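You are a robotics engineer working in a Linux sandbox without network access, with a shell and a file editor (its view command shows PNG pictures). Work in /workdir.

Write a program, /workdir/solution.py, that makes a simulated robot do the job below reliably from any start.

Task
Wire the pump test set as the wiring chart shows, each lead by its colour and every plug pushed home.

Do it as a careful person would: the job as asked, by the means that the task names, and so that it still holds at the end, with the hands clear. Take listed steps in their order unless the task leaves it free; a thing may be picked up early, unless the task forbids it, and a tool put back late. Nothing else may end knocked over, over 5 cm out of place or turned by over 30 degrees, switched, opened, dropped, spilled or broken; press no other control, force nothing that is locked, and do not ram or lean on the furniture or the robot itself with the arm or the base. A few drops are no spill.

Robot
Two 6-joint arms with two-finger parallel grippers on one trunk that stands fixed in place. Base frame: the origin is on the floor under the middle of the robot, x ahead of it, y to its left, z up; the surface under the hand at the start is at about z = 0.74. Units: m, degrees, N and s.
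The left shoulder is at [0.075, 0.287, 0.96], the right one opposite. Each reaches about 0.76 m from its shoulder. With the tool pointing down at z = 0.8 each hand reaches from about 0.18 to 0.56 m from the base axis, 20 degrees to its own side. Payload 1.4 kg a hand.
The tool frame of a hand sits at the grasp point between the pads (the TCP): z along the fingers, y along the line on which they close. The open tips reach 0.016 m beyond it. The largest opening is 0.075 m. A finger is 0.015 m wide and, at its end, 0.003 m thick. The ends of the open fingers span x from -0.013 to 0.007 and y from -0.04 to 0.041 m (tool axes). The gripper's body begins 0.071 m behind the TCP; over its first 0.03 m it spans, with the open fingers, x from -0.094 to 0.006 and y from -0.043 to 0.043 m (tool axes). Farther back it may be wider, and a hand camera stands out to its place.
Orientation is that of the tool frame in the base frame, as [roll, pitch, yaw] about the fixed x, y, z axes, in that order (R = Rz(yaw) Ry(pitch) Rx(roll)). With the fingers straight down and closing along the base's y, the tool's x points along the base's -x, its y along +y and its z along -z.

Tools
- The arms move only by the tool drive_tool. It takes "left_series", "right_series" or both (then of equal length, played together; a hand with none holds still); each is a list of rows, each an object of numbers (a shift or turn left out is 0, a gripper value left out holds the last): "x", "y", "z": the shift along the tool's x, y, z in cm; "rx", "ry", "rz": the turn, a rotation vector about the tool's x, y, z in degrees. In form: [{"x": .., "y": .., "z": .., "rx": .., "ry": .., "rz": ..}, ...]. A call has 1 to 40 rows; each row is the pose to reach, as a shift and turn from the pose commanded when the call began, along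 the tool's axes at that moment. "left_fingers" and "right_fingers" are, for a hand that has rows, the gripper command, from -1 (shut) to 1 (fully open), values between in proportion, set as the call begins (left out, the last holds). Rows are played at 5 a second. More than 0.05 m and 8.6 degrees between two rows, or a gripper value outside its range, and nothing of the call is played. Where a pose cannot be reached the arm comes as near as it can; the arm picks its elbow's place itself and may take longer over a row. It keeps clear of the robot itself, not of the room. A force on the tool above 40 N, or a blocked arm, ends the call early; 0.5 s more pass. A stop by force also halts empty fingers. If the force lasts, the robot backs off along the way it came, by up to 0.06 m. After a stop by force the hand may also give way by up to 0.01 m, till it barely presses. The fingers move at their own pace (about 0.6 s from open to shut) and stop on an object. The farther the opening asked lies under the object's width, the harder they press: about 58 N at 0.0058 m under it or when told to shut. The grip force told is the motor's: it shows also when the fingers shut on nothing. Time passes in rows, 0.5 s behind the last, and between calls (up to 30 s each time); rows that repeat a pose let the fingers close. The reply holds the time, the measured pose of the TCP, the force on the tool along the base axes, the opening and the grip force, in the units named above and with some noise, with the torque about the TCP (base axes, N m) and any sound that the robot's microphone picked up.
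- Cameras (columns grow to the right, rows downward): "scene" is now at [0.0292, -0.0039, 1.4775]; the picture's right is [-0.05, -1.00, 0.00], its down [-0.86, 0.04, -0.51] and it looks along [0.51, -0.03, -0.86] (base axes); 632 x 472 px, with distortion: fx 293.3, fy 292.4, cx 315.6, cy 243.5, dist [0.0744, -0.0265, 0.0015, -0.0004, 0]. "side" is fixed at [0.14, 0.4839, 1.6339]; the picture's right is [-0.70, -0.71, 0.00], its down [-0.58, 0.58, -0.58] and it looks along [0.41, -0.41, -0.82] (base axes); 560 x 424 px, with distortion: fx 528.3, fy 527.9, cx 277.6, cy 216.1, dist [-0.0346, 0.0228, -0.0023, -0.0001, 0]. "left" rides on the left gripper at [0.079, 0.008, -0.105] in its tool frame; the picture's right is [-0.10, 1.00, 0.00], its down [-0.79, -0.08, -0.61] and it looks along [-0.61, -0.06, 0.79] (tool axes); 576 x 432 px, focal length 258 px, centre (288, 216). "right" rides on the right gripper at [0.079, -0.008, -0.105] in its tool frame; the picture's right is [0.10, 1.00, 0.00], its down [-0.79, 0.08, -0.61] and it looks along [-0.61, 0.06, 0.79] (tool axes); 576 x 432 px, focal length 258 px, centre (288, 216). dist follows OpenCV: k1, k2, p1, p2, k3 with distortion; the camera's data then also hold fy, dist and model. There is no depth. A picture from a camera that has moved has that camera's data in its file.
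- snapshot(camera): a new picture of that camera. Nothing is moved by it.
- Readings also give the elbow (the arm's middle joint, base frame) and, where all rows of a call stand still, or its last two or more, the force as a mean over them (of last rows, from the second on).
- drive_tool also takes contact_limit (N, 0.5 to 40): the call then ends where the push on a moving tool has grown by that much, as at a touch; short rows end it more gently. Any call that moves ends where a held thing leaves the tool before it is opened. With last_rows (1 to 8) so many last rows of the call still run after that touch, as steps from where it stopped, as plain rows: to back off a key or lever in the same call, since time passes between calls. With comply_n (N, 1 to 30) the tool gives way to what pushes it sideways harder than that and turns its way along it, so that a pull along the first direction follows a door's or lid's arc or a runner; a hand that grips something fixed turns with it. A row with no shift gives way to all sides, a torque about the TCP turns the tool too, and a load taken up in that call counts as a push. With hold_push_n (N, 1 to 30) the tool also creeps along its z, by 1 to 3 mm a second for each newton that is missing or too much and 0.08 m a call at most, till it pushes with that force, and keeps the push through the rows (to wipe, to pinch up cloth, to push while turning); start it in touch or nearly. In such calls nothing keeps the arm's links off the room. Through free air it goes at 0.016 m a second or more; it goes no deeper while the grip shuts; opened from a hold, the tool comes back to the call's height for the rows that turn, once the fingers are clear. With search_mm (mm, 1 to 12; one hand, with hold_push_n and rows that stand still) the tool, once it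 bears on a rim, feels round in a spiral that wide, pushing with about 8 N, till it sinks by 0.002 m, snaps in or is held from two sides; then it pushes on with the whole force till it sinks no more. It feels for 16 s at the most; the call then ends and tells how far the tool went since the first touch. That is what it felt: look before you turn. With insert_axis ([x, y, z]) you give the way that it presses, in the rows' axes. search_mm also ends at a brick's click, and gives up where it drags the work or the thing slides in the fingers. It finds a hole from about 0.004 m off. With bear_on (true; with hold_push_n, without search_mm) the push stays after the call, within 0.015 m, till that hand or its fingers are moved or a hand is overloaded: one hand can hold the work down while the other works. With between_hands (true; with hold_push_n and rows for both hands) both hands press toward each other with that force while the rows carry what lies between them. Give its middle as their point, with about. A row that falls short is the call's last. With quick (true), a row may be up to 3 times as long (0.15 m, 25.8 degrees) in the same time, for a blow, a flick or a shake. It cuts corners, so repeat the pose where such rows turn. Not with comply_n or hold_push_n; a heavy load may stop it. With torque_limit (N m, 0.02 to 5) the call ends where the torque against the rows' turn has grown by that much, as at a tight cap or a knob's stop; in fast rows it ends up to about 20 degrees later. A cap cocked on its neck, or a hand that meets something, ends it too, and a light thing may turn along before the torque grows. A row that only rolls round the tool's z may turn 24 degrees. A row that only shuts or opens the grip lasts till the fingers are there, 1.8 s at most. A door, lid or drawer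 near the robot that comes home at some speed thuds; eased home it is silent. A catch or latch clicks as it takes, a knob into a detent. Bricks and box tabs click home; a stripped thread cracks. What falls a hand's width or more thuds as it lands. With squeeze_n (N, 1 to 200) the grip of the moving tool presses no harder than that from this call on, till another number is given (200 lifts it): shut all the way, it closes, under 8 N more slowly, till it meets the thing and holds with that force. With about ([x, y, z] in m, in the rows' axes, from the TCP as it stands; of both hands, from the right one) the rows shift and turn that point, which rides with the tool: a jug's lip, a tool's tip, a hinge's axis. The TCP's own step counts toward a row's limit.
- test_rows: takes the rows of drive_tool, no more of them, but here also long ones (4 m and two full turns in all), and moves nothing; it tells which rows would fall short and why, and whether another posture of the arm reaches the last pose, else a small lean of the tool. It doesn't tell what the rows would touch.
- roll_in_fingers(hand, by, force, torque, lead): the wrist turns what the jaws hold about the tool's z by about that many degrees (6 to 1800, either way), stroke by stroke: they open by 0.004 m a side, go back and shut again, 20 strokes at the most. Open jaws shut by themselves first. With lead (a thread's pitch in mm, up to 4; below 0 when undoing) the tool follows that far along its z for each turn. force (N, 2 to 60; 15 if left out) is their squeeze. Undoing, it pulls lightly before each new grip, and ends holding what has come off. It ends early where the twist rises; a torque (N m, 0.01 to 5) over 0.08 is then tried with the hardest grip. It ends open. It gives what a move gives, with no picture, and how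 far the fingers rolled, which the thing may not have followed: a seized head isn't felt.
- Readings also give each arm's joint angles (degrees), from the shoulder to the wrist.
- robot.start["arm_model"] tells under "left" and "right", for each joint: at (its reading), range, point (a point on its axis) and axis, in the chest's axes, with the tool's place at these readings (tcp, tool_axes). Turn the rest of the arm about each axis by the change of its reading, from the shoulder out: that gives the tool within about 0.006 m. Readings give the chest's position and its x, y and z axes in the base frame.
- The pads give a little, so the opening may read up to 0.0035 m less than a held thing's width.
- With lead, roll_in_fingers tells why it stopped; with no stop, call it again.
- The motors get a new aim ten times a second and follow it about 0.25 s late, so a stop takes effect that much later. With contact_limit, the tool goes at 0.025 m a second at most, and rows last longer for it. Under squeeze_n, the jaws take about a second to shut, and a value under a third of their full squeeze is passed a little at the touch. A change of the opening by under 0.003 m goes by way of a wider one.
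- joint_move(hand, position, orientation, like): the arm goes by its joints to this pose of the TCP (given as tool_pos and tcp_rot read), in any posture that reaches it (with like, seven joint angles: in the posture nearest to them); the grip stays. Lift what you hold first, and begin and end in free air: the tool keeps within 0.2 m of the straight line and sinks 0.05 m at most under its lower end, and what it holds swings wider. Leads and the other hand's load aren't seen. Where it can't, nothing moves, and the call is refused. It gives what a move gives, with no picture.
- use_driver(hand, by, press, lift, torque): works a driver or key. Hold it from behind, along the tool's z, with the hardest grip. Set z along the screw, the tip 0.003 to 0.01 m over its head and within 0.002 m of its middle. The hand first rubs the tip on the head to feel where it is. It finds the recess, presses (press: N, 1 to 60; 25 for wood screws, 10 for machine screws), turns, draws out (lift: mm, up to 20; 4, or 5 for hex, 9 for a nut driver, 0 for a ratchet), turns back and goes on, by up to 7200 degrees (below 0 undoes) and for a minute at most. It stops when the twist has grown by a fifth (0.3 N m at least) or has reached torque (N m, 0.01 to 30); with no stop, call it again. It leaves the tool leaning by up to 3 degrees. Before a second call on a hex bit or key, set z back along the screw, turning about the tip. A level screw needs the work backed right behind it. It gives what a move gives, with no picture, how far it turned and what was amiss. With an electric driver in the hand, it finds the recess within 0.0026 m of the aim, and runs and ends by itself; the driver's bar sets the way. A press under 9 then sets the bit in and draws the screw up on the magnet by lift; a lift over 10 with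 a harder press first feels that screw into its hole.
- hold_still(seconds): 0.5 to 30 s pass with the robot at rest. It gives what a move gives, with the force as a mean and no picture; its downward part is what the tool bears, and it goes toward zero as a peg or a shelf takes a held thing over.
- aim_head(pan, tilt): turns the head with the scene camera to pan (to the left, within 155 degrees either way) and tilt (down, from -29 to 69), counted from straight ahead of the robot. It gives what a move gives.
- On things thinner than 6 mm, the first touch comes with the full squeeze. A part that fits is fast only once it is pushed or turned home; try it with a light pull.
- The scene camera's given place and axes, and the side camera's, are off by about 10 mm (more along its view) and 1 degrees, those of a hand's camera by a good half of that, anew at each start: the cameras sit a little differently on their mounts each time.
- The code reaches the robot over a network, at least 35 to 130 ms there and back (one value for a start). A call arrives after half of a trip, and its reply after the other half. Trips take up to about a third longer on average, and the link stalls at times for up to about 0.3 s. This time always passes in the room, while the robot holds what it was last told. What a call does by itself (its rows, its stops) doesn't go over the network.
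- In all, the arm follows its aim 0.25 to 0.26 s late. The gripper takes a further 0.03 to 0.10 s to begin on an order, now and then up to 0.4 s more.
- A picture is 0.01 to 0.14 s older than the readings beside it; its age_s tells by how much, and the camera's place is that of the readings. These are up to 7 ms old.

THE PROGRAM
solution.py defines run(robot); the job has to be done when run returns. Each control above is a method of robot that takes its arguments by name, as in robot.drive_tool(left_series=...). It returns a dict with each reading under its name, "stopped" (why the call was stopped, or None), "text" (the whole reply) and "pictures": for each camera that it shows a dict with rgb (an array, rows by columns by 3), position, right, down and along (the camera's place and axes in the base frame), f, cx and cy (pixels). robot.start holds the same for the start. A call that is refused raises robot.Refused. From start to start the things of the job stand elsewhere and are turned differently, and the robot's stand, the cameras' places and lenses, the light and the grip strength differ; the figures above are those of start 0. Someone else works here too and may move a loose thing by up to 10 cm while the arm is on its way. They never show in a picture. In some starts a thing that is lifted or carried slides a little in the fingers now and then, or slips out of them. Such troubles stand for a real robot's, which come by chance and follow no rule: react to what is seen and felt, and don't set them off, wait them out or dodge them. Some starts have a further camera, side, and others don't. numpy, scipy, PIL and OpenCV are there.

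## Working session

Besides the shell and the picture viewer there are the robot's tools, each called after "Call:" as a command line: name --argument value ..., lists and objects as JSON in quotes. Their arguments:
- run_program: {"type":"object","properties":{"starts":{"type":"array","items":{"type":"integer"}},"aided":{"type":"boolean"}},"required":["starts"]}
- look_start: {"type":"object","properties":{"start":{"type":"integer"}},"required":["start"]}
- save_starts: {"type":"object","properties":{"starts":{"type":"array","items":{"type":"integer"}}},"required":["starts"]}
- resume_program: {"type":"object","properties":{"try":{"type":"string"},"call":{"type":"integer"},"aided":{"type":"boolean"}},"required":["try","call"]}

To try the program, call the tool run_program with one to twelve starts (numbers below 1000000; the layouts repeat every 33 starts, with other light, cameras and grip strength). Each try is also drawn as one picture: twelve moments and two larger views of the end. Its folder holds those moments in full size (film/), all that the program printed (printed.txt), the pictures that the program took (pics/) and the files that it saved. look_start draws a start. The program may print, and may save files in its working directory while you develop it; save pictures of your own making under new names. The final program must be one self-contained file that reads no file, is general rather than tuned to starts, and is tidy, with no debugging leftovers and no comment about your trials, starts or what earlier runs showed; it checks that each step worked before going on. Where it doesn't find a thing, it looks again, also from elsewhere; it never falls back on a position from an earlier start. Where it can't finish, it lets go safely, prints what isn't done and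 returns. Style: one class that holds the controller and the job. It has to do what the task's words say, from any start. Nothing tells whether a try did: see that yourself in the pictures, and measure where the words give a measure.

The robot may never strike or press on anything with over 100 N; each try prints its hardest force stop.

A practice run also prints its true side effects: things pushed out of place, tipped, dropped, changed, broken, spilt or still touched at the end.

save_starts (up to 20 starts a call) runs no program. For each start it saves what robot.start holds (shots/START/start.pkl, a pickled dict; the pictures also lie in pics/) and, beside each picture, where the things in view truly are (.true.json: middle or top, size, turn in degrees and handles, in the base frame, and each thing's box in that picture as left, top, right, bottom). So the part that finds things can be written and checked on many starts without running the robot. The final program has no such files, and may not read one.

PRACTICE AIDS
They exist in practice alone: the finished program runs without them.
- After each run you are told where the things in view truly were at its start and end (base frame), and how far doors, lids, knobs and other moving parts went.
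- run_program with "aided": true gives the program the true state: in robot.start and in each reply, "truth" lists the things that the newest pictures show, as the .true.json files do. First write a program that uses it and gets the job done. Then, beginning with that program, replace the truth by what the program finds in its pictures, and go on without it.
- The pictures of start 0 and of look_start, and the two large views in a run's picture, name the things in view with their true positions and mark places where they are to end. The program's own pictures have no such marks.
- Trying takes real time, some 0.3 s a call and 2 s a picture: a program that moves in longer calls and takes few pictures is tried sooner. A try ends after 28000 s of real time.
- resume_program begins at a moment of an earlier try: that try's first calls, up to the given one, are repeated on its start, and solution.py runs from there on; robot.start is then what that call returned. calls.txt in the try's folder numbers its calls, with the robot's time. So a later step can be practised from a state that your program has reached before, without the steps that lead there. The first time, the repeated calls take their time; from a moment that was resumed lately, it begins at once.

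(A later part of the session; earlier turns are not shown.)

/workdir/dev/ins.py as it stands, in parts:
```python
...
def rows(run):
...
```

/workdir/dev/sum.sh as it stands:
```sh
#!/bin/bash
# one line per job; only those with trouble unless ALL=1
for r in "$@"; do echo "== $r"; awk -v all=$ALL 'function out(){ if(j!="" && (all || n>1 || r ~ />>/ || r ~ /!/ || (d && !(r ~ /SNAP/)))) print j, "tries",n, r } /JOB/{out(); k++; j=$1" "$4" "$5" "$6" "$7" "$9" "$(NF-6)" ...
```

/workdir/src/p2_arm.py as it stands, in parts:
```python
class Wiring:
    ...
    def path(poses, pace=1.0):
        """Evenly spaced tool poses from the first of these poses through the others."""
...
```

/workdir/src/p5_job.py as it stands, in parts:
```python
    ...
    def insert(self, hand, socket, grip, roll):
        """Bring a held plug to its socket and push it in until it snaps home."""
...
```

Call:
run_program --starts '[0,1,2,4]' --aided true

```text
start 0: the program ran to its end; ended at 824 s after 576 calls; force stops 0; side effects: none; picture: runs/023_start0/film.png
truly, at the start (base frame, m): blue patch lead middle [0.295, -0.019, 0.743]; blue plug middle [0.296, 0.209, 0.746], turned 0.0 degrees; blue plug middle [0.295, -0.247, 0.746], turned 0.0 degrees; red patch lead middle [0.35, 0.039, 0.743]; red plug middle [0.356, 0.267, 0.746], turned -1.0 degrees; red plug middle [0.344, -0.189, 0.746], turned -1.0 degrees; yellow patch lead middle [0.371, -0.074, 0.743]; yellow plug middle [0.375, 0.153, 0.746], turned -1.0 degrees; yellow plug middle [0.367, -0.302, 0.746], turned -1.0 degrees; black patch lead middle [0.407, 0.067, 0.743]; black plug middle [0.42, 0.295, 0.746], turned -3.0 degrees; black plug middle [0.394, -0.16, 0.746], turned -3.0 degrees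; brown patch lead middle [0.457, -0.117, 0.743]; brown plug middle [0.475, 0.11, 0.746], turned -4.0 degrees; brown plug middle [0.439, -0.344, 0.746], turned -4.0 degrees
truly, at the end (base frame, m): blue patch lead middle [0.383, -0.134, 0.765]; blue plug middle [0.498, -0.04, 0.785], turned -90.0 degrees; blue plug middle [0.498, -0.218, 0.785], turned 91.0 degrees; red patch lead middle [0.385, 0.189, 0.764]; red plug middle [0.498, 0.291, 0.785], turned -87.0 degrees; red plug middle [0.498, 0.1, 0.785], turned 92.0 degrees; yellow patch lead middle [0.384, -0.175, 0.763]; yellow plug middle [0.498, -0.08, 0.785], turned -88.0 degrees; yellow plug middle [0.497, -0.26, 0.785], turned 93.0 degrees; black patch lead middle [0.385, 0.149, 0.764]; black plug middle [0.497, 0.249, 0.785], turned -90.0 degrees; black plug middle [0.498, 0.06, 0.785], turned 91.0 degrees; brown patch lead middle [0.409, -0.153, 0.769]; brown plug middle [0.498, 0.0, 0.785], turned -89.0 degrees; brown plug middle [0.498, -0.302, 0.785], turned 92.0 degrees; torn diaphragm middle [0.34, 0.59, 0.749], turned -20.0 degrees
calls 575 done 10 cpu 186

start 1: the program ran to its end; ended at 937 s after 694 calls; force stops 0; side effects: none; picture: runs/023_start1/film.png
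truly, at the start (base frame, m): blue patch lead middle [0.316, -0.106, 0.743]; blue plug middle [0.317, 0.122, 0.746], turned 0.0 degrees; blue plug middle [0.315, -0.334, 0.746], turned 0.0 degrees; red patch lead middle [0.349, -0.016, 0.743]; red plug middle [0.348, 0.212, 0.746], turned 0.0 degrees; red plug middle [0.35, -0.244, 0.746], turned 0.0 degrees; yellow patch lead middle [0.374, -0.124, 0.743]; yellow plug middle [0.384, 0.104, 0.746], turned -3.0 degrees; yellow plug middle [0.363, -0.352, 0.746], turned -3.0 degrees; black patch lead middle [0.451, 0.031, 0.743]; black plug middle [0.439, 0.258, 0.746], turned 3.0 degrees; black plug middle [0.463, -0.197, 0.746], turned 3.0 degrees; brown patch lead middle [0.47, -0.061, 0.743]; brown plug middle [0.46, 0.167, 0.746], turned 3.0 degrees; brown plug middle [0.48, -0.289, 0.746], turned 3.0 degrees
truly, at the end (base frame, m): blue patch lead middle [0.383, -0.184, 0.765]; blue plug middle [0.497, -0.09, 0.785], turned -88.0 degrees; blue plug middle [0.498, -0.268, 0.785], turned 89.0 degrees; red patch lead middle [0.385, 0.141, 0.764]; red plug middle [0.498, 0.241, 0.785], turned -90.0 degrees; red plug middle [0.498, 0.05, 0.785], turned 91.0 degrees; yellow patch lead middle [0.384, -0.226, 0.764]; yellow plug middle [0.498, -0.13, 0.785], turned -90.0 degrees; yellow plug middle [0.497, -0.31, 0.785], turned 90.0 degrees; black patch lead middle [0.385, 0.099, 0.765]; black plug middle [0.498, 0.199, 0.785], turned -91.0 degrees; black plug middle [0.498, 0.01, 0.785], turned 93.0 degrees; brown patch lead middle [0.408, -0.202, 0.769]; brown plug middle [0.497, -0.05, 0.785], turned -88.0 degrees; brown plug middle [0.497, -0.352, 0.785], turned 89.0 degrees; torn diaphragm middle [0.34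, 0.54, 0.749], turned -20.0 degrees
calls 693 done 10 cpu 204

start 2: the program ran to its end; ended at 878 s after 580 calls; force stops 0; side effects: none; picture: runs/023_start2/film.png
truly, at the start (base frame, m): blue patch lead middle [0.264, -0.164, 0.743]; blue plug middle [0.26, 0.064, 0.746], turned 1.0 degrees; blue plug middle [0.267, -0.392, 0.746], turned 1.0 degrees; red patch lead middle [0.308, 0.084, 0.743]; red plug middle [0.33, 0.31, 0.746], turned -6.0 degrees; red plug middle [0.285, -0.143, 0.746], turned -6.0 degrees; yellow patch lead middle [0.324, -0.108, 0.743]; yellow plug middle [0.332, 0.119, 0.746], turned -2.0 degrees; yellow plug middle [0.317, -0.336, 0.746], turned -2.0 degrees; black patch lead middle [0.409, 0.047, 0.743]; black plug middle [0.427, 0.274, 0.746], turned -6.0 degrees; black plug middle [0.424, -0.177, 0.746], turned 10.0 degrees; brown patch lead middle [0.386, -0.073, 0.744]; brown plug middle [0.408, 0.153, 0.746], turned -9.0 degrees; brown plug middle [0.402, -0.298, 0.746], turned 13.0 degrees
truly, at the end (base frame, m): blue patch lead middle [0.333, -0.185, 0.766]; blue plug middle [0.448, -0.09, 0.785], turned -89.0 degrees; blue plug middle [0.448, -0.268, 0.785], turned 89.0 degrees; red patch lead middle [0.335, 0.139, 0.764]; red plug middle [0.447, 0.241, 0.785], turned -87.0 degrees; red plug middle [0.448, 0.05, 0.785], turned 92.0 degrees; yellow patch lead middle [0.333, -0.226, 0.764]; yellow plug middle [0.446, -0.13, 0.785], turned -89.0 degrees; yellow plug middle [0.448, -0.31, 0.785], turned 92.0 degrees; black patch lead middle [0.335, 0.099, 0.764]; black plug middle [0.447, 0.199, 0.785], turned -89.0 degrees; black plug middle [0.448, 0.01, 0.785], turned 92.0 degrees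; brown patch lead middle [0.359, -0.203, 0.769]; brown plug middle [0.448, -0.05, 0.785], turned -89.0 degrees; brown plug middle [0.446, -0.352, 0.785], turned 89.0 degrees; torn diaphragm middle [0.29, 0.54, 0.749], turned -20.0 degrees
calls 579 done 10 cpu 195

start 4: the program ran to its end; ended at 1505 s after 960 calls; force stops 0; side effects: none; picture: runs/023_start4/film.png
truly, at the start (base frame, m): blue patch lead middle [0.308, -0.038, 0.743]; blue plug middle [0.31, 0.19, 0.746], turned -1.0 degrees; blue plug middle [0.306, -0.266, 0.746], turned -1.0 degrees; red patch lead middle [0.339, 0.088, 0.743]; red plug middle [0.347, 0.316, 0.746], turned -2.0 degrees; red plug middle [0.332, -0.14, 0.746], turned -2.0 degrees; yellow patch lead middle [0.384, -0.034, 0.743]; yellow plug middle [0.381, 0.194, 0.746], turned 1.0 degrees; yellow plug middle [0.387, -0.262, 0.746], turned 1.0 degrees; black patch lead middle [0.457, 0.047, 0.744]; black plug middle [0.431, 0.274, 0.746], turned -175.0 degrees; black plug middle [0.483, -0.18, 0.746], turned 2.0 degrees; brown patch lead middle [0.459, -0.029, 0.743]; brown plug middle [0.473, 0.198, 0.746], turned -4.0 degrees; brown plug middle [0.455, -0.257, 0.746], turned 1.0 degrees
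truly, at the end (base frame, m): blue patch lead middle [0.383, -0.135, 0.767]; blue plug middle [0.498, -0.04, 0.785], turned -90.0 degrees; blue plug middle [0.498, -0.218, 0.785], turned 89.0 degrees; red patch lead middle [0.385, 0.19, 0.764]; red plug middle [0.498, 0.291, 0.785], turned -87.0 degrees; red plug middle [0.498, 0.1, 0.785], turned 92.0 degrees; yellow patch lead middle [0.384, -0.176, 0.764]; yellow plug middle [0.498, -0.08, 0.785], turned -89.0 degrees; yellow plug middle [0.498, -0.26, 0.785], turned 91.0 degrees; black patch lead middle [0.385, 0.149, 0.764]; black plug middle [0.498, 0.249, 0.785], turned -90.0 degrees; black plug middle [0.497, 0.06, 0.785], turned 91.0 degrees; brown patch lead middle [0.409, -0.154, 0.77]; brown plug middle [0.498, 0.0, 0.785], turned -89.0 degrees; brown plug middle [0.498, -0.302, 0.785], turned 89.0 degrees; torn diaphragm middle [0.34, 0.59, 0.749], turned -20.0 degrees
calls 959 done 10 cpu 345
```

```bash
cd /workdir; dev/sum.sh 023_start{0,1,2,4}; python3 - <<'E'
import sys; sys.path.insert(0,'dev')
from ins import *
R=[r for s in (0,1,2,4) for r in rows(f'023_start{s}')]
E=np.array([r['true']-r['bel'] for r in R if r['k']==1]); print(len(E),'err',np.nanmean(E,0),np.nanstd(E,0))
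print('first try',np.mean([r['snap'] for r in R if r['k']==1]))
for r in R:
    if not r['snap'] or '32' in r: print(r['run'][-1],r['call'],r['col'][:3],r['nm'],r['hand'][0],r['k'],'bel',r['bel'],'true',r['true'],*[f"{k} {r[k][0][0]} {r[k][1]}" for k in ('felt','25','32') if k in r],'SNAP'*r['snap'])
print([ (r.get('32') or r.get('25') or r['felt'])[1][0].round() for r in R if r['snap']])
print([ r['felt'][0][0].round() for r in R if r['snap']])
E
```

```text
== 023_start0
266 ('black', 0) [398.7 37.6 y-88.9 left direct  tries 2  SNAP
15 jobs
== 023_start1
32 ('blue', 'draw') [336.4 -342.7 y-88.5 right lay  tries 0  >>right hand fell short of its
69 ('yellow', 'draw') [384.5 -359.6 y-91.8 right lay  tries 0  >>right hand fell short of its
157 ('brown', 'draw') [506.8 -293.8 y-85.4 right lay turn=15 lean=15 tries 0  >>right hand fell short of its
161 ('brown', 'draw') [506.8 -293.8 y-85.4 right lay turn=15 lean=15 tries 0  >>right hand fell short of its
195 ('black', 0) [448.3 1.1 y-83.1 left direct  tries 0  >>right hand fell short of its
258 ('black', 0) [448.3 1.1 y-83.1 left direct turn=15  tries 0  >>fingers did not come down beside
390 ('brown', 0) [467.2 -24.5 y87.8 right direct  tries 0  >>right hand fell short of its
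521 ('brown', 'last') [431.2 -375.9 y-69.7 right direct  tries 0  >>brown plug did not go into
553 ('brown', 'last') [406.5 -389.7 y-67.9 right direct  tries 0  >>fingers did not come down beside
21 jobs
== 023_start2
269 ('brown', 'last') [367.5 -410.1 y-66.6 right direct  tries 1  >>brown plug did not go into
312 ('brown', 'last') [390.7 -367.2 y-60.0 right direct  tries 0  >>fingers did not come down beside
435 ('red', 0) [287.2 -16.4 y-95.9 left direct  tries 2  SNAP
17 jobs
== 023_start4
181 ('brown', 0) [480.0 9.5 y81.6 right direct lean=-8 tries 0  >>brown plug is not where it
249 ('black', 0) [468.7 27.6 y-73.6 left direct  tries 0  >>black plug is not where it
303 ('yellow', 0) [381.6 11.1 y88.9 right direct  tries 5  SNAP
420 ('red', 0) [350.8 23.6 y-97.8 left direct  tries 0  >>left hand fell short of its
424 ('brown', 0) [460.2 1.3 y83.7 right direct  tries 0  >>brown plug is not where it
517 ('black', 0) [458.9 32.8 y-82.4 left direct  tries 0  >>black plug is not where it
581 ('blue', 0) [310.3 13.3 y94.1 right direct  tries 0 
586 ('red', 0) [350.8 23.6 y-97.8 left direct  tries 0  >>left hand fell short of its
590 ('black', 0) [450.0 25.4 y-87.6 left direct  tries 0  >>black plug did not go into
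624 ('brown', 0) [449.6 2.5 y84.5 right direct  tries 0  >>brown plug is not where it
870 ('red', 0) [350.8 23.6 y-97.8 left direct  tries 2  SNAP
29 jobs
41 err [ 0.1 -0.4  0.5] [2.4 0.9 0.8]
first try 0.8780487804878049
0 310 bla CONTP- l 1 bel [-7.   0.9 -2.8] true [-7.  2. -3.] felt 0.9 [ 0. -1.  1.] 
0 363 bla ARRA_ l 1 bel [-5.5  0.4 -1.9] true [-8.  0. -2.] felt 13.7 [11.  0. -1.] 25 15.5 [13.  0. -1.] 32 18.8 [16.  0.  0.] SNAP
1 374 bla CONTP- l 1 bel [-6.  -0.7 -2.3] true [-7. -0. -2.] felt 3.6 [ 1. -1. -2.] 25 14.0 [13. -1. -1.] 32 17.4 [17. -0. -1.] SNAP
1 434 yel CONTW r 1 bel [-5.3  0.7 -0.8] true [-2. -1. -1.] felt 9.6 [12.  0. -2.] 25 10.9 [13.  0. -1.] 32 14.4 [17.  0.  0.] SNAP
1 478 yel MOTOW r 1 bel [-5.7  0.2 -0.4] true [-5. -1.  0.] felt 9.7 [10.  0. -2.] 25 10.3 [11.  0. -2.] 32 17.1 [17.  0.  2.] SNAP
1 623 bro MOTOU r 1 bel [-5.9 -0.3 -2. ] true [-7.  0. -2.] felt 11.3 [11.  0. -1.] 25 15.2 [15.  0. -1.] 32 19.3 [17.  0.  1.] SNAP
2 225 bla ARRA_ l 1 bel [-6.  -0.9 -1.5] true [-5. -1.  0.] felt 10.9 [11.  0. -1.] 25 14.4 [15.  0. -1.] 32 16.2 [16.  0.  0.] SNAP
2 294 bro MOTOU r 1 bel [-5.6  0.2 -2.3] true [-11.  -1.  -2.] felt 5.2 [ 0. -2. -2.] 25 -8.3 [-14.   1.  -6.] 
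2 368 bro MOTOU r 1 bel [-5.2 -0.6 -1. ] true [-6.  0.  0.] felt 10.7 [10.  0. -1.] 25 12.5 [12.  0. -1.] 32 16.9 [15.  0.  1.] SNAP
2 461 red CONTP+ l 1 bel [-7.9  1.1 -4.3] true [-6.  2. -3.] felt -0.6 [ 0. -2. -1.] 
4 335 yel CONTW r 1 bel [-4.9 -0.1 -1.5] true [ 0. -2. -2.] felt -3.7 [ 0. -1. -8.] 
4 346 yel CONTW r 2 bel [-4.4  0.1 -2.3] true [-3.  2. -3.] felt -1.2 [  0.   0. -10.] 
4 353 yel CONTW r 3 bel [-6.5  0.3  2. ] true [-4.  2.  2.] felt -2.0 [ 0.  2. -1.] 
4 361 yel CONTW r 4 bel [-6.1  3.1 -1.9] true [-3.  3. -2.] felt -2.1 [ 0.  5. -5.] 
4 691 bro MOTOU r 1 bel [-6.1  0.1 -0.7] true [-4. -1. -1.] felt 8.0 [11.  0. -2.] 25 10.2 [13.  0. -2.] 32 14.6 [17.  0.  1.] SNAP
4 746 bro CONTU r 1 bel [-5.7  1.1 -1.2] true [-6.  0. -1.] felt 10.7 [10.  0. -2.] 25 13.4 [13.  0. -2.] 32 17.5 [17.  0. -1.] SNAP
4 901 red CONTP+ l 1 bel [-5.4  0.6 -2. ] true [-6.  0. -1.] felt 1.6 [1. 0. 0.] 
[np.float64(17.0), np.float64(17.0), np.float64(17.0), np.float64(16.0), np.float64(17.0), np.float64(16.0), np.float64(17.0), np.float64(17.0), np.float64(17.0), np.float64(17.0), np.float64(17.0), np.float64(17.0), np.float64(17.0), np.float64(17.0), np.float64(17.0), np.float64(17.0), np.float64(16.0), np.float64(17.0), np.float64(16.0), np.float64(17.0), np.float64(17.0), np.float64(16.0), np.float64(17.0), np.float64(15.0), np.float64(15.0), np.float64(17.0), np.float64(17.0), np.float64(16.0), np.float64(17.0), np.float64(17.0), np.float64(17.0), np.float64(17.0), np.float64(17.0), np.float64(17.0), np.float64(17.0), np.float64(17.0), np.float64(17.0), np.float64(16.0), np.float64(17.0), np.float64(17.0)]
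[np.float64(11.0), np.float64(13.0), np.float64(13.0), np.float64(14.0), np.float64(13.0), np.float64(16.0), np.float64(11.0), np.float64(12.0), np.float64(17.0), np.float64(16.0), np.float64(12.0), np.float64(10.0), np.float64(13.0), np.float64(4.0), np.float64(10.0), np.float64(10.0), np.float64(14.0), np.float64(11.0), np.float64(16.0), np.float64(12.0), np.float64(12.0), np.float64(11.0), np.float64(15.0), np.float64(11.0), np.float64(15.0), np.float64(10.0), np.float64(12.0), np.float64(14.0), np.float64(14.0), np.float64(15.0), np.float64(8.0), np.float64(11.0), np.float64(8.0), np.float64(11.0), np.float64(16.0), np.float64(15.0), np.float64(13.0), np.float64(7.0), np.float64(12.0), np.float64(14.0)]
```

```bash
cd /workdir/runs; awk '($1>=28 && $1<=45) || ($1>=155 && $1<=166)|| ($1>=193 && $1<=200) || ($1>=258 && $1<=312) || ($1>=521 && $1<=592)' 023_start1/log.txt | cut -c1-160; sed -n '28,36p' 023_start1/calls.txt
```

```text
 31 t86 survey 21 yellow[380 102 y88]1.58 yellow[384 -360 y-92]1.56 black[444 275 y93]1.66 black[464 -212 y-84]1.53 brown[466 183 y93]1.57 brown[507 -294 y-85]1
 32 t86 JOB ('blue', 'draw') [336.4 -342.7 744.5 y-88.5 p-0.0] right lay turn=0 tilt=37 lean=0 roll=0 cost=0
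 36 t96      see 36 [334.7 -349.3 740.3 y-88.8 p-1.9] in tool [-17.6   2.1 114.3] 0.61 1.00
 38 t100      see 38 [334.0 -351.3 745.1 y-90.4 p1.0] in tool [-8.4  3.5 39.3] 0.69 0.94
 45 t106      see 45 [334.3 -348.0 747.4 y-89.9 p1.0] in tool [-15.6  -1.4  23.9] 0.63 0.93
 45 t106      landed [7.7 1.5 0.7 y-0.6 p-0.2] tips 0.7426 [-1.2, 1.0, 7.0]
156 t258 survey 5 red[369 481 y89]1.65 red[363 -2 y-94]1.62
157 t258 JOB ('brown', 'draw') [506.8 -293.8 745.0 y-85.4 p-0.0] right lay turn=15 tilt=37 lean=15 roll=0 cost=10
160 t271   >> Setback: the right hand fell short of its aim.
160 t271   done 0
161 t271 JOB ('brown', 'draw') [506.8 -293.8 746.3 y-85.4 p-0.0] right lay turn=15 tilt=37 lean=15 roll=0 cost=10
163 t272      see 163 [504.7 -299.9 743.8 y-88.1 p1.3] in tool [  5.2 -23.2  85.5] 0.51 1.00
165 t275      see 165 [504.5 -300.1 746.0 y-88.5 p0.3] in tool [-2.3 -8.2 39.6] 0.54 0.97
194 t310   >> Setback: the right hand fell short of its aim.
195 t310 JOB ('black', 0) [448.3 1.1 743.2 y-83.1 p-0.0] CONT P- left direct turn=0 tilt=37 lean=0 roll=0 cost=0
197 t315   >> Setback: the right hand fell short of its aim.
197 t315   done 0
198 t315 JOB ('red', 0) [362.5 -2.0 744.4 y-94.1 p-0.0] CONT P+ left direct turn=0 tilt=37 lean=0 roll=0 cost=0
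200 t319      see 200 [362.6 -7.0 747.3 y-94.8 p0.9] in tool [13.7 16.4 83.3] 0.66 1.00
258 t401 JOB ('black', 0) [448.3 1.1 746.3 y-83.1 p-0.0] CONT P- left direct turn=15 tilt=37 lean=0 roll=0 cost=6
260 t404      see 260 [449.3 -4.6 744.6 y-81.9 p-2.7] in tool [-2.9  4.8 88.2] 0.56 0.96
262 t408      see 262 [451.4 -10.8 739.2 y-81.2 p-5.2] in tool [-2.9 -5.6 48.5] 0.60 0.80
267 t413      see 267 [451.7 -9.3 744.7 y-80.3 p0.0] in tool [-13.6  -5.6  25.2] 0.63 0.77
267 t413      landed [9.6 1.2 0.9 y-0.9 p-0.1] tips 0.7426 [-3.1, 3.3, 7.0]
278 t422      see 278 [452.9 -0.7 746.6 y-78.0 p-2.1] in tool [-10.2  -5.3  21.3] 0.64 0.79
278 t422      landed [9.1 1.2 1.2 y-2.6 p1.7] tips 0.7426 [-2.7, 1.8, 5.9]
290 t431      see 290 [454.9 1.7 746.6 y-77.1 p-1.6] in tool [-8.  -5.3 18.5] 0.62 0.85
290 t431      landed [10.6 1.7 1.3 y-1.7 p2.6] tips 0.742 [-3.8, 0.8, 7.7]
302 t441      see 302 [459.8 -0.6 743.4 y-76.0 p-6.1] in tool [-8.2 -5.8 26.7] 0.44 0.75
302 t441      landed [12.3 2.7 2.9 y-1.4 p2.0] tips 0.7446 [0.9, -0.2, 5.6]
303 t443   >> Setback: the fingers did not come down beside the black plug.
304 t444   done 2
305 t444 JOB ('black', 1) [398.1 481.5 743.5 y89.2 p0.0] ARRA _ left direct turn=0 tilt=37 lean=0 roll=0 cost=0
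307 t449      see 307 [393.4 491.5 739.4 y91.3 p0.6] in tool [15.2 31.  98.4] 0.65 0.90
309 t454      see 309 [392.1 494.0 742.4 y92.4 p1.0] in tool [-8.2  3.4 42.5] 0.64 0.81
521 t725 JOB ('brown', 'last') [431.2 -375.9 740.5 y-69.7 p-0.0] MOTO U right direct turn=0 tilt=37 lean=0 roll=0 cost=0
524 t731      see 524 [439.4 -380.0 742.5 y-73.3 p-2.0] in tool [ 10.3   5.5 113.8] 0.51 0.95
527 t737      see 527 [430.6 -374.8 737.2 y-78.8 p-1.2] in tool [ 3.2 -6.2 39.1] 0.33 0.52
530 t740      see 530 [437.1 -380.9 739.5 y-70.0 p1.4] in tool [-18.5   4.7  34.4] 0.24 0.49
530 t740      landed [3.2 -1.4 5.5 y-8.7 p0.3] tips 0.7417 [-1.4, 0.1, 6.3]
531 t742      gap 0.0117 53.9
534 t745      see 534 [495.0 -346.3 870.6 y0.8 p-4.3] in tool [-21.2   0.1  27.1] 0.46 0.00
534 t745      pan 534 [533.1 -300.4 785.1 y1.3 p-0.1] in tool [ -2.7  44.7 119.5] 0.98
539 t751      see 539 [511.8 -341.9 783.9 y1.7 p-1.0] in tool [-25.2   0.7  33.4] 0.53 0.00
539 t751      pan 539 [532.5 -298.9 786.4 y1.1 p0.2] in tool [-43.8  43.4  44.2] 0.97
539 t751      depth grip 9.1 [-1.4] [4.6, -0.1, -3.2] [(0.472, -0.353, 0.784)]
540 t753   >> Setback: the brown plug did not go into its socket.
548 t762   laid [403.7 -386.2 746.3 y-70.0 p-0.0] wish [434.5 -371.2 742.5 y-70.0 p-0.0]
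549 t763   done 7
552 t768 survey 3 brown[406 -390 y-68]1.56
553 t768 JOB ('brown', 'last') [406.5 -389.7 745.7 y-67.9 p-0.0] MOTO U right direct turn=0 tilt=37 lean=0 roll=0 cost=0
556 t774      see 556 [405.2 -394.5 741.2 y-68.7 p-1.7] in tool [ 12.8  -6.9 107.5] 0.47 0.96
559 t780      see 559 [404.6 -394.8 744.2 y-67.6 p-2.9] in tool [-9.4 -0.4 36.5] 0.61 0.64
562 t782      see 562 [405.4 -396.3 743.2 y-67.9 p-3.9] in tool [-17.8   0.   29. ] 0.58 0.60
562 t782      landed [5.6 0.4 1.5 y-1.0 p0.3] tips 0.7415 [-1.3, 0.8, 5.4]
569 t788      see 569 [405.0 -393.2 746.2 y-66.0 p-0.1] in tool [-23.3   1.6  29.1] 0.68 0.41
569 t788      landed [-4.9 -1.2 1.0 y-1.7 p0.2] tips 0.7412 [-0.6, 0.9, 6.8]
576 t794      see 576 [406.7 -392.6 739.4 y-63.0 p-12.1] in tool [-14.    0.8  30.8] 0.50 0.84
576 t794      landed [8.2 0.1 2.3 y-2.8 p0.3] tips 0.7412 [-1.2, 0.5, 6.4]
586 t802      see 586 [402.5 -391.4 745.7 y-68.6 p-3.1] in tool [-21.7  -3.6  29.1] 0.62 0.41
586 t802      landed [-4.9 1.3 0.8 y5.6 p0.3] tips 0.7413 [-2.6, 0.3, 6.9]
587 t803   >> Setback: the fingers did not come down beside the brown plug.
588 t804   done 7
589 t804 JOB ('brown', 'last') [402.0 -390.5 746.8 y-68.6 p-0.0] MOTO U right direct turn=0 tilt=37 lean=0 roll=0 cost=0
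591 t806      see 591 [404.4 -395.7 740.8 y-67.6 p-2.7] in tool [11.4 -3.1 93.6] 0.55 0.96
28 83.8 s drive_tool
29 83.9 s snapshot
30 86.3 s drive_tool
31 86.3 s snapshot
32 88.1 s snapshot
33 89.4 s drive_tool
34 92.2 s drive_tool
35 95.8 s drive_tool
36 95.9 s snapshot
```

```bash
cd /workdir && cp -r src old/src_023 && ls && wc -l src/* && cat src/p1_head.py src/p2_arm.py
```

```text
__pycache__
build.sh
dev
old
pics
runs
shots
solution.py
src
start0
v
  191 src/p1_head.py
  204 src/p2_arm.py
  257 src/p3_see.py
  218 src/p4_plugs.py
  415 src/p5_job.py
 1285 total
"""Wire the pump test set: find the boxes, read their labels, and plug in five leads.

Poses are 4 x 4 matrices. A plug's frame lies where its pin leaves the body, a socket's
frame on the panel; both have x along the pin and z up, so they coincide when it is home.
"""
from collections import Counter
from itertools import product
from types import SimpleNamespace as Record

import cv2
import numpy as np
from numpy.linalg import inv, norm
from scipy.optimize import linear_sum_assignment
from scipy.spatial.transform import Rotation

HANDS = ("left", "right")
SIDE = {"left": 1, "right": -1}
TABLE = 0.74

# The arms: joint stiffness (N m / rad), how far a joint's reading may be off and its play
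# (rad), and a posture from which inverse kinematics starts.
STIFFNESS = np.array([80, 80, 80, 10, 10, 10])
JOINT_ERROR, JOINT_PLAY = np.radians([1, 1.3, 1.3, 2, 2, 2.2]), np.radians(0.4)
POSTURE = np.radians([0, 25, 110, 20, 90, 0])

# The wiring chart: the two sockets of each lead.
CHART = {
    "red": (("ARRAY", "*"), ("CONTROLLER", "P+")),
    "black": (("ARRAY", "_"), ("CONTROLLER", "P-")),
    "brown": (("CONTROLLER", "U"), ("MOTOR", "U")),
    "blue": (("CONTROLLER", "V"), ("MOTOR", "V")),
    "yellow": (("CONTROLLER", "W"), ("MOTOR", "W")),
}

# Front panels: width, sockets from left to right, and the labels to be found over them.
PANELS = {
    "ARRAY": (0.096, (0.021, -0.021), ("*", "_")),
    "CONTROLLER": (0.234, (0.09, 0.05, -0.01, -0.05, -0.09), ("P+", "P-", "U", "V", "W")),
    "MOTOR": (0.136, (0.042, 0.0, -0.042), ("U", "V", "W")),
}
# What stands on a box: how far behind its panel that begins, and how high above the sockets.
ROOFS = {"ARRAY": (0, 0.054), "CONTROLLER": (0.004, 0.074), "MOTOR": (0.015, 0.1)}
SOCKET_HEIGHT, SOCKET_RADIUS, PANEL_TOP = 0.045, 0.009, 0.054
LABEL_LINE, TITLE_LINE, INK_PIXEL = 0.0147, 0.0355, 0.00025
LETTER_UNITS = {"ARRAY": 0.000965, "CONTROLLER": 0.00094, "MOTOR": 0.00094}

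# A plug: its pin, and its body, boot and cable as prisms of (sides, (x, radius), (x, radius)).
PIN, BODY, PLUG_RADIUS, LEAD = 0.016, 0.03, 0.0063, 0.486
PLUG_PARTS = ((8, (0, 0.0064), (-BODY, 0.0068)), (16, (-BODY, 0.0046), (-0.043, 0.0026)),
              (16, (-0.043, 0.0024), (-0.049, 0.0024)))

# How each colour differs from the bench in log(R/G), log(G/B): direction and strength.
TINTS = {"red": (-3, 0.9), "black": (-126, 0.25), "brown": (26, 0.28), "blue": (-133, 0.9),
         "yellow": (89, 0.95)}
VEIL, FAINT_EDGE = 20, 0.012
# How clear a sighting of a plug has to be to be followed, to be noted, and to end the search.
FAINT, LIKELY, CERTAIN = 0.62, 0.95, 1.3

# The strip of the bench that is mapped, in cells of this size.
CELL = 0.002
BENCH = np.mgrid[0.16:0.56:CELL, -0.7:0.7:CELL, TABLE + PLUG_RADIUS:1:1][..., 0].transpose(1, 2, 0)

# One finger in the tool frame, with y counted outward from its pad.
FINGER_BACK = np.array([(0.004, 0.0022, 0.0155), (0.004, 0.007, -0.0114), (0.004, 0.0098, -0.0194),
                        (0.004, 0.0188, -0.0407), (0.003, 0.026, -0.054), (0.003, 0.026, -0.068)])
FINGER_FRONT = np.array([(0.003, 0, 0.0157), (-0.0074, 0, 0.0155), (-0.0205, 0, 0.0009),
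                         (-0.0437, 0.001, -0.0276), (-0.064, 0, -0.041), (-0.089, 0, -0.048)])
# The gripper's body and the camera, as opposite corners.
HAND_BLOCKS = (((-0.094, -0.044, -0.13), (0.006, 0.044, -0.071)),
               ((0.052, -0.028, -0.14), (0.1, 0.028, -0.095)))
FULL_GAP, PICK_GAP = 0.075, 0.024

# A plug is held with the fingers tilted along it and its front this far ahead of the TCP.
TILT, OVERHANG = 37, 0.029
# Where the pin feels for the hole, in mm to the left of and above the socket's middle as seen.
FEELING = ((0, -1.5), (0, -3.5), (0, 1), (2.5, -1.5), (-2.5, -1.5), (0, -5.5))


def arc(x, y, a, b, start, end):
    angles = np.radians(np.linspace(start, end, 16))
    return list(zip(x + a * np.cos(angles), y + b * np.sin(angles)))


def bowl(low, right):
    bend = arc(right - 3.4, (12.95 + low) / 2, 3.4, (12.95 - low) / 2, 90, -90)
    return [(2.8, 12.95), *bend, (2.8, low)]


# The lettering of the panels as (advance, strokes); "*" and "_" are a lone plus and minus.
STEM = [(2.85, -2), (2.85, 16)]
GLYPHS = {
    "A": (14.8, [[(1.3, -2), (7.4, 14.4), (13.5, -2)], [(4, 4.7), (11, 4.7)]]),
    "C": (14.8, [arc(7.9, 7.05, 5.6, 6.1, 30, 330)]),
    "E": (13.7, [STEM, [(2.8, 12.95), (11.2, 12.95)], [(2.8, 7.1), (10.6, 7.1)],
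                 [(2.8, 1.15), (11.6, 1.15)]]),
    "L": (12.5, [STEM, [(2.8, 1.15), (10.7, 1.15)]]),
    "M": (17.1, [STEM, [(3.4, 15), (8.5, 0.2), (13.7, 15)], [(14.3, -2), (14.3, 16)]]),
    "N": (14.8, [STEM, [(3, 14), (11.9, 0)], [(12.1, -2), (12.1, 16)]]),
    "O": (15.9, [arc(7.95, 7.05, 5.65, 6.1, 0, 180), arc(7.95, 7.05, 5.65, 6.1, 180, 360)]),
    "P": (13.7, [STEM, bowl(6.1, 11.5)]),
    "R": (14.8, [STEM, bowl(6.5, 12.1), [(8.8, 6.3), (13.8, -2)]]),
    "T": (12.5, [[(6.25, -2), (6.25, 13)], [(1.5, 12.95), (11, 12.95)]]),
    "U": (14.8, [[(2.7, 16), *arc(7.4, 5.2, 4.7, 4.2, 180, 360), (12.1, 16)]]),
    "V": (13.7, [[(1, 16), (6.85, 0), (12.7, 16)]]),
    "W": (19.3, [[(1.1, 16), (5.4, -0.4), (9.65, 14.4), (13.9, -0.4), (18.2, 16)]]),
    "Y": (11.8, [[(-1.1, 16), (4.95, 6.2), (11, 16)], [(4.95, 6.2), (4.95, -2)]]),
    "+": (12.0, [[(2, 6.8), (10, 6.8)], [(6, 2.8), (6, 10.8)]]),
    "-": (6.8, [[(2, 5.3), (4.8, 5.3)]]),
    "*": (12.4, [[(1.6, 7.7), (10.4, 7.7)], [(6, 3.3), (6, 12.1)]]),
    "_": (12.0, [[(1, 6.65), (11, 6.65)]]),
}


def frame(position=(0, 0, 0), yaw=0.0, roll=0.0, tilt=0.0):
    """A pose turned to the left by yaw, rolled about its x, then with its x raised by tilt."""
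    pose = np.eye(4)
    pose[:3, :3] = Rotation.from_euler("ZXY", [yaw, roll, -tilt], degrees=True).as_matrix()
    pose[:3, 3] = position
    return pose


def hand_frame(position, yaw=0.0, roll=0.0, tilt=0.0):
    """A tool pose: fingers straight down at tilt 0, pointing along yaw at tilt 90."""
    return frame(position, yaw, roll, tilt) @ np.diag([-1.0, 1, -1, 1])


def hand_angles(pose):
    """The yaw, roll and tilt of a tool pose."""
    turn = Rotation.from_matrix(pose[:3, :3] * [-1, 1, -1])
    return turn.as_euler("ZXY", degrees=True) * [1, 1, -1]


def twist(step):
    pose = np.eye(4)
    pose[:3, :3], pose[:3, 3] = Rotation.from_rotvec(step[3:6]).as_matrix(), step[:3]
    return pose


def untwist(pose):
    return np.r_[pose[:3, 3], Rotation.from_matrix(pose[:3, :3]).as_rotvec()]


def carry(pose, points):
    return np.asarray(points) @ pose[:3, :3].T + pose[:3, 3]


def heading(pose):
    return np.degrees(np.arctan2(pose[1, 0], pose[0, 0]))


def doubt(millimetres, degrees):
    """The covariance of a pose, along and about its own axes."""
    return np.diag(np.r_[np.ones(3) * millimetres / 1000, np.ones(3) * np.radians(degrees)] ** 2)


def project(view, points):
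    local = (np.asarray(points) - view.eye[:3, 3]) @ view.eye[:3, :3]
    return view.centre + view.focal * local[..., :2] / np.maximum(local[..., 2:], 1e-3)


def sample(image, pixels):
    grid = np.clip(pixels, -9, 9999).astype(np.float32).reshape(len(pixels), -1, 2)
    values = cv2.remap(image, grid, None, cv2.INTER_LINEAR, borderMode=cv2.BORDER_REPLICATE)
    return values.reshape(pixels.shape[:-1] + image.shape[2:])


def segments(line, length):
    """Cut a polyline into pieces of about that length: (starts, ends)."""
    cuts = [np.linspace(a, b, max(2, int(round(norm(b - a) / length)) + 1))
            for a, b in zip(line[:-1], line[1:])]
    return np.vstack([cut[:-1] for cut in cuts]), np.vstack([cut[1:] for cut in cuts])


def ramp(value, zero, one):
    return np.clip((value - zero) / (one - zero), 0, 1)


def raised(pose, height, back=0.0):
    return frame((-back, 0, height)) @ pose


def middle(plug_pose):
    return carry(plug_pose, (-BODY / 2, 0, 0))


def corners(low, high):
    return np.array(list(product(*zip(low, high))))


class Setback(Exception):
    """A step did not work out."""


class Wiring:
    """The controller of both arms and the wiring job."""

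    def __init__(self, robot):
        self.robot, self.reply = robot, robot.start
        self.arms = {hand: self.load_arm(hand) for hand in HANDS}
        # What is learnt on the way: each arm's joint errors, then each box's x, y and yaw.
        self.state = np.zeros(21)
        self.state_cov = np.diag(np.r_[JOINT_ERROR, JOINT_ERROR, (0.1, 0.1, 0.02) * 3] ** 2)
        self.boxes, self.sockets, self.plugs, self.ghosts = {}, [], [], []
        self.clutter, self.trouble, self.sounds = np.ones(BENCH.shape[:2], np.float32), Counter(), ""

    # ------------------------------------------------------------------ arms

    def load_arm(self, hand):
        start = self.robot.start
        model, chest = start["arm_model"][hand], frame(start["chest position"])
        chest[:3, :3] = np.transpose(start["chest axes"])
        used = np.flatnonzero(norm(model["axis"], axis=1) > 0.5)
        axes = np.array(model["axis"])[used] @ chest[:3, :3].T
        tool = frame(model["tcp"])
        tool[:3, :3] = Rotation.from_matrix(np.transpose(model["tool_axes"])).as_matrix()
        mount = inv(self.read_pose(hand)) @ self.camera_pose(start["pictures"][hand])
        return Record(used=used, at=np.radians(model["at"])[used], tool=chest @ tool,
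                      limits=np.radians(model["range"])[used].T, told_mount=mount, mount=mount,
                      points=carry(chest, model["point"])[used], slot=6 * HANDS.index(hand) + np.arange(6),
                      axes=axes / norm(axes, axis=1, keepdims=True))

    def read_pose(self, hand):
        pose = frame(self.reply[hand + "_tool_pos"])
        pose[:3, :3] = Rotation.from_euler("xyz", self.reply[hand + "_tcp_rot"], True).as_matrix()
        return pose

    def angles(self, hand):
        return np.radians(self.reply[hand + "_joint angles"])[self.arms[hand].used]

    def gap(self, hand):
        return self.reply[hand + "_finger_gap"]

    def forward(self, hand, angles, point=(0, 0, 0)):
        """The tool's pose at these joint angles, and the Jacobian of a point on the tool."""
        arm, pose, links = self.arms[hand], np.eye(4), np.tile(np.eye(4), (6, 1, 1))
        links[:, :3, :3] = Rotation.from_rotvec(arm.axes * (angles - arm.at)[:, None]).as_matrix()
        links[:, :3, 3] = arm.points - np.einsum("nij,nj->ni", links[:, :3, :3], arm.points)
        points, axes = [], []
        for link, origin, axis in zip(links, arm.points, arm.axes):
            pose = pose @ link
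            points.append(carry(pose, origin))
            axes.append(pose[:3, :3] @ axis)
        pose = pose @ arm.tool
        return pose, np.hstack([np.cross(axes, carry(pose, point) - points), axes]).T

    def inverse(self, hand, target, angles=POSTURE):
        """The joint angles for a tool pose, and the degrees they keep from their limits."""
        weights = np.array([1, 1, 1, 0.2, 0.2, 0.2])
        for _ in range(25):
            pose, slopes = self.forward(hand, angles)
            error = weights * np.r_[(target - pose)[:3, 3], untwist(target @ inv(pose))[3:]]
            if norm(error) < 5e-5:
                return angles, self.margin(hand, angles)
            slopes = weights[:, None] * slopes
            step = np.linalg.solve(slopes.T @ slopes + 1e-4 * np.eye(6), slopes.T @ error)
            angles = angles + step * min(1, 0.5 / np.abs(step).max())
        return angles, -90

    def margin(self, hand, angles):
        low, high = self.arms[hand].limits
        return np.degrees(np.minimum(angles - low, high - angles).min())

    def correction(self, hand, angles, state):
        """What takes the tool's pose as read to where the tool truly is."""
        truly = self.forward(hand, angles + state[self.arms[hand].slot])[0]
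        return truly @ inv(self.forward(hand, angles)[0])

    def pose(self, hand):
        return self.correction(hand, self.angles(hand), self.state) @ self.read_pose(hand)

    def learn(self, hand, noise, misfit):
        """A Kalman update of the state, by a misfit that would be zero if it were right."""
        rest = misfit(self.state)
        slopes = np.transpose([(misfit(self.state + step) - rest) / 1e-5 for step in np.eye(21) * 1e-5])
        play = slopes[:, self.arms[hand].slot] * JOINT_PLAY
        spread = slopes @ self.state_cov @ slopes.T + noise + play @ play.T
        surprise = rest @ np.linalg.solve(spread, rest) / len(rest)
        self.debug3 = surprise
        gain = self.state_cov @ slopes.T @ inv(spread) / max(1, surprise / 3)
        self.state = self.state - gain @ rest
        self.state_cov = self.state_cov - gain @ slopes @ self.state_cov

    def play(self, hand, steps, **options):
        """Drive a hand through poses that are given in its present tool frame."""
        units = np.r_[np.full(3, 100), np.full(3, np.degrees(1))]
        rows = [dict(zip(("x", "y", "z", "rx", "ry", "rz"), (untwist(step) * units).tolist()))
                for step in steps]
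        try:
            self.reply = self.robot.drive_tool(**{hand + "_series": rows}, **options)
        except self.robot.Refused as refusal:
            raise Setback(f"a move of the {hand} hand was refused ({refusal})") from refusal
        self.sounds += str(self.reply.get("heard", ""))

    def set_gap(self, hand, width):
        if abs(self.gap(hand) - width) > 0.002:
            self.play(hand, [np.eye(4)], **{hand + "_fingers": 2 * width / FULL_GAP - 1})

    @staticmethod
    def path(poses, pace=1.0):
        """Evenly spaced tool poses from the first of these poses through the others."""
        points, rows = [np.r_[pose[:3, 3], hand_angles(pose)] for pose in poses], []
        for start, end in zip(points, points[1:]):
            count = max(norm((end - start)[:3]) / 0.03, np.abs(end - start)[3:].sum() / 8) / pace
            rows += [hand_frame(point[:3], *point[3:])
                     for point in np.linspace(start, end, int(count) + 2)[1:]]
        return rows

    def move(self, hand, *poses, pace=1.0):
        rows = [self.pose(hand)] + self.path([self.pose(hand), *poses], pace)
        for first in range(0, len(rows) - 1, 40):
            self.play(hand, [inv(rows[first]) @ row for row in rows[first + 1:first + 41]])
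            if self.reply["stopped"]:
                raise Setback(f"the {hand} hand was {self.reply['stopped']}")
        if norm((self.pose(hand) - poses[-1])[:3, 3]) > 0.04:
            raise Setback(f"the {hand} hand fell short of its aim")

    def settle(self, hand, target, tolerance, point=(0, 0, 0)):
        """Repeat a move until a point of the tool is there, in spite of sag and friction."""
        for _ in range(6):
            error = inv(self.pose(hand)) @ target
            if norm(carry(error, point) - point) < tolerance and norm(untwist(error)[3:]) < 0.025:
                return
            self.move(hand, target, pace=0.4)

    def pressing(self, hand, angles, point, force):
        """The joint angles to aim at, so that the soft joints press with a force at a point."""
        return angles + self.forward(hand, angles, point)[1][:3].T @ force / STIFFNESS

    def push(self, hand, point, direction, profile):
        """Press a point of the tool along a direction, through stages of (advance, force)."""
        angles = self.angles(hand)
        start, steps, stages = self.forward(hand, angles)[0], [], np.array([(0, 0), *profile])
        for stage, following in zip(stages, stages[1:]):
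            count = np.max(np.abs(following - stage) / (0.0025, 3))
            for advance, force in np.linspace(stage, following, int(count) + 2)[1:]:
                angles = self.inverse(hand, frame(direction * advance) @ start, angles)[0]
                aim = self.pressing(hand, angles, point, direction * force)
                steps.append(inv(start) @ self.forward(hand, aim)[0])
        self.play(hand, steps)

    # ------------------------------------------------------------------ keeping clear

    def hand_points(self, gap):
        """Points along the edges of the fingers, the gripper's body and the camera."""
        lines = [self.finger(part, side, gap) for part in (FINGER_BACK, FINGER_FRONT) for side in (1, -1)]
        lines += [corners(*block)[[0, 1, 3, 2, 6, 7, 5, 4, 0, 2, 3, 7, 6, 4, 5, 1]] for block in HAND_BLOCKS]
        return np.vstack([np.r_[segments(line, 0.01)[0], line] for line in lines])

    def fingertip_level(self, pose, gap):
        tips = np.r_[FINGER_BACK[:1], FINGER_FRONT[:2]]
        return min(carry(pose, self.finger(tips, side, gap))[:, 2].min() for side in (1, -1))

    def blocks(self):
        """The boxes and the plugs in them, as (pose, lower corner, upper corner)."""
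        for name, box in self.boxes.items():
            pose, half, (behind, top) = self.box_pose(box), PANELS[name][0] / 2 + 0.002, ROOFS[name]
            yield pose, (0, -half, -SOCKET_HEIGHT), (0.1, half, PANEL_TOP)
            yield pose, (behind, -half, 0), (0.1, half, top)
        for socket in self.sockets:
            if socket.done:
                yield self.socket_pose(socket), (-0.05, -0.007, -0.007), (0, 0.007, 0.007)

    def clearances(self, poses, points):
        """For each tool pose, how near these points of the hand come to a box or a plug in one."""
        cloud, gaps = np.array([carry(pose, points) for pose in poses]), [np.ones(len(poses))]
        for pose, low, high in self.blocks():
            local = carry(inv(pose), cloud)
            gaps.append(norm(local - np.clip(local, low, high), axis=2).min(axis=1))
        return np.min(gaps, axis=0)

    def within_reach(self, hand, pose):
        """The pose, drawn toward the middle of the arm's range as far as it has to be."""
        inward = np.r_[(0.27, 0.29 * SIDE[hand]) - pose[:2, 3], 0]
        for share in np.arange(0, 0.7, 0.04):
            if self.inverse(hand, frame(share * inward) @ pose)[1] > 1:
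                return frame(share * inward) @ pose
        return pose

    def travel(self, hand, goal, load=np.zeros((0, 3))):
        """Go to a pose by the most direct way that is clear, with the other hand parked."""
        self.park(HANDS[hand == "left"])
        start, points = self.pose(hand), np.r_[self.hand_points(self.gap(hand)), load]
        wanted, best = min(0.03, 0.9 * self.clearances([start, goal], points).min()), (-1, None)
        for lift in (None, (0.01, 0.03), (0.02, 0.06), (0.06, 0.03), (0.06, 0.09), (0.11, 0.05)):
            way = [self.within_reach(hand, raised(end, *lift)) for end in (start, goal) if lift] + [goal]
            room = self.clearances(self.path([start, *way], 0.5), points).min()
            best = max(best, (room, way), key=lambda option: option[0])
            if room >= wanted:
                break
        self.move(hand, *best[1])

    def park(self, hand):
        start, goal = self.pose(hand), hand_frame((0.25, 0.42 * SIDE[hand], 0.96), tilt=10)
        if norm(start[:3, 3] - goal[:3, 3]) > 0.05:
            self.move(hand, self.within_reach(hand, raised(start, max(0, 0.91 - start[2, 3]), 0.03)), goal)
```

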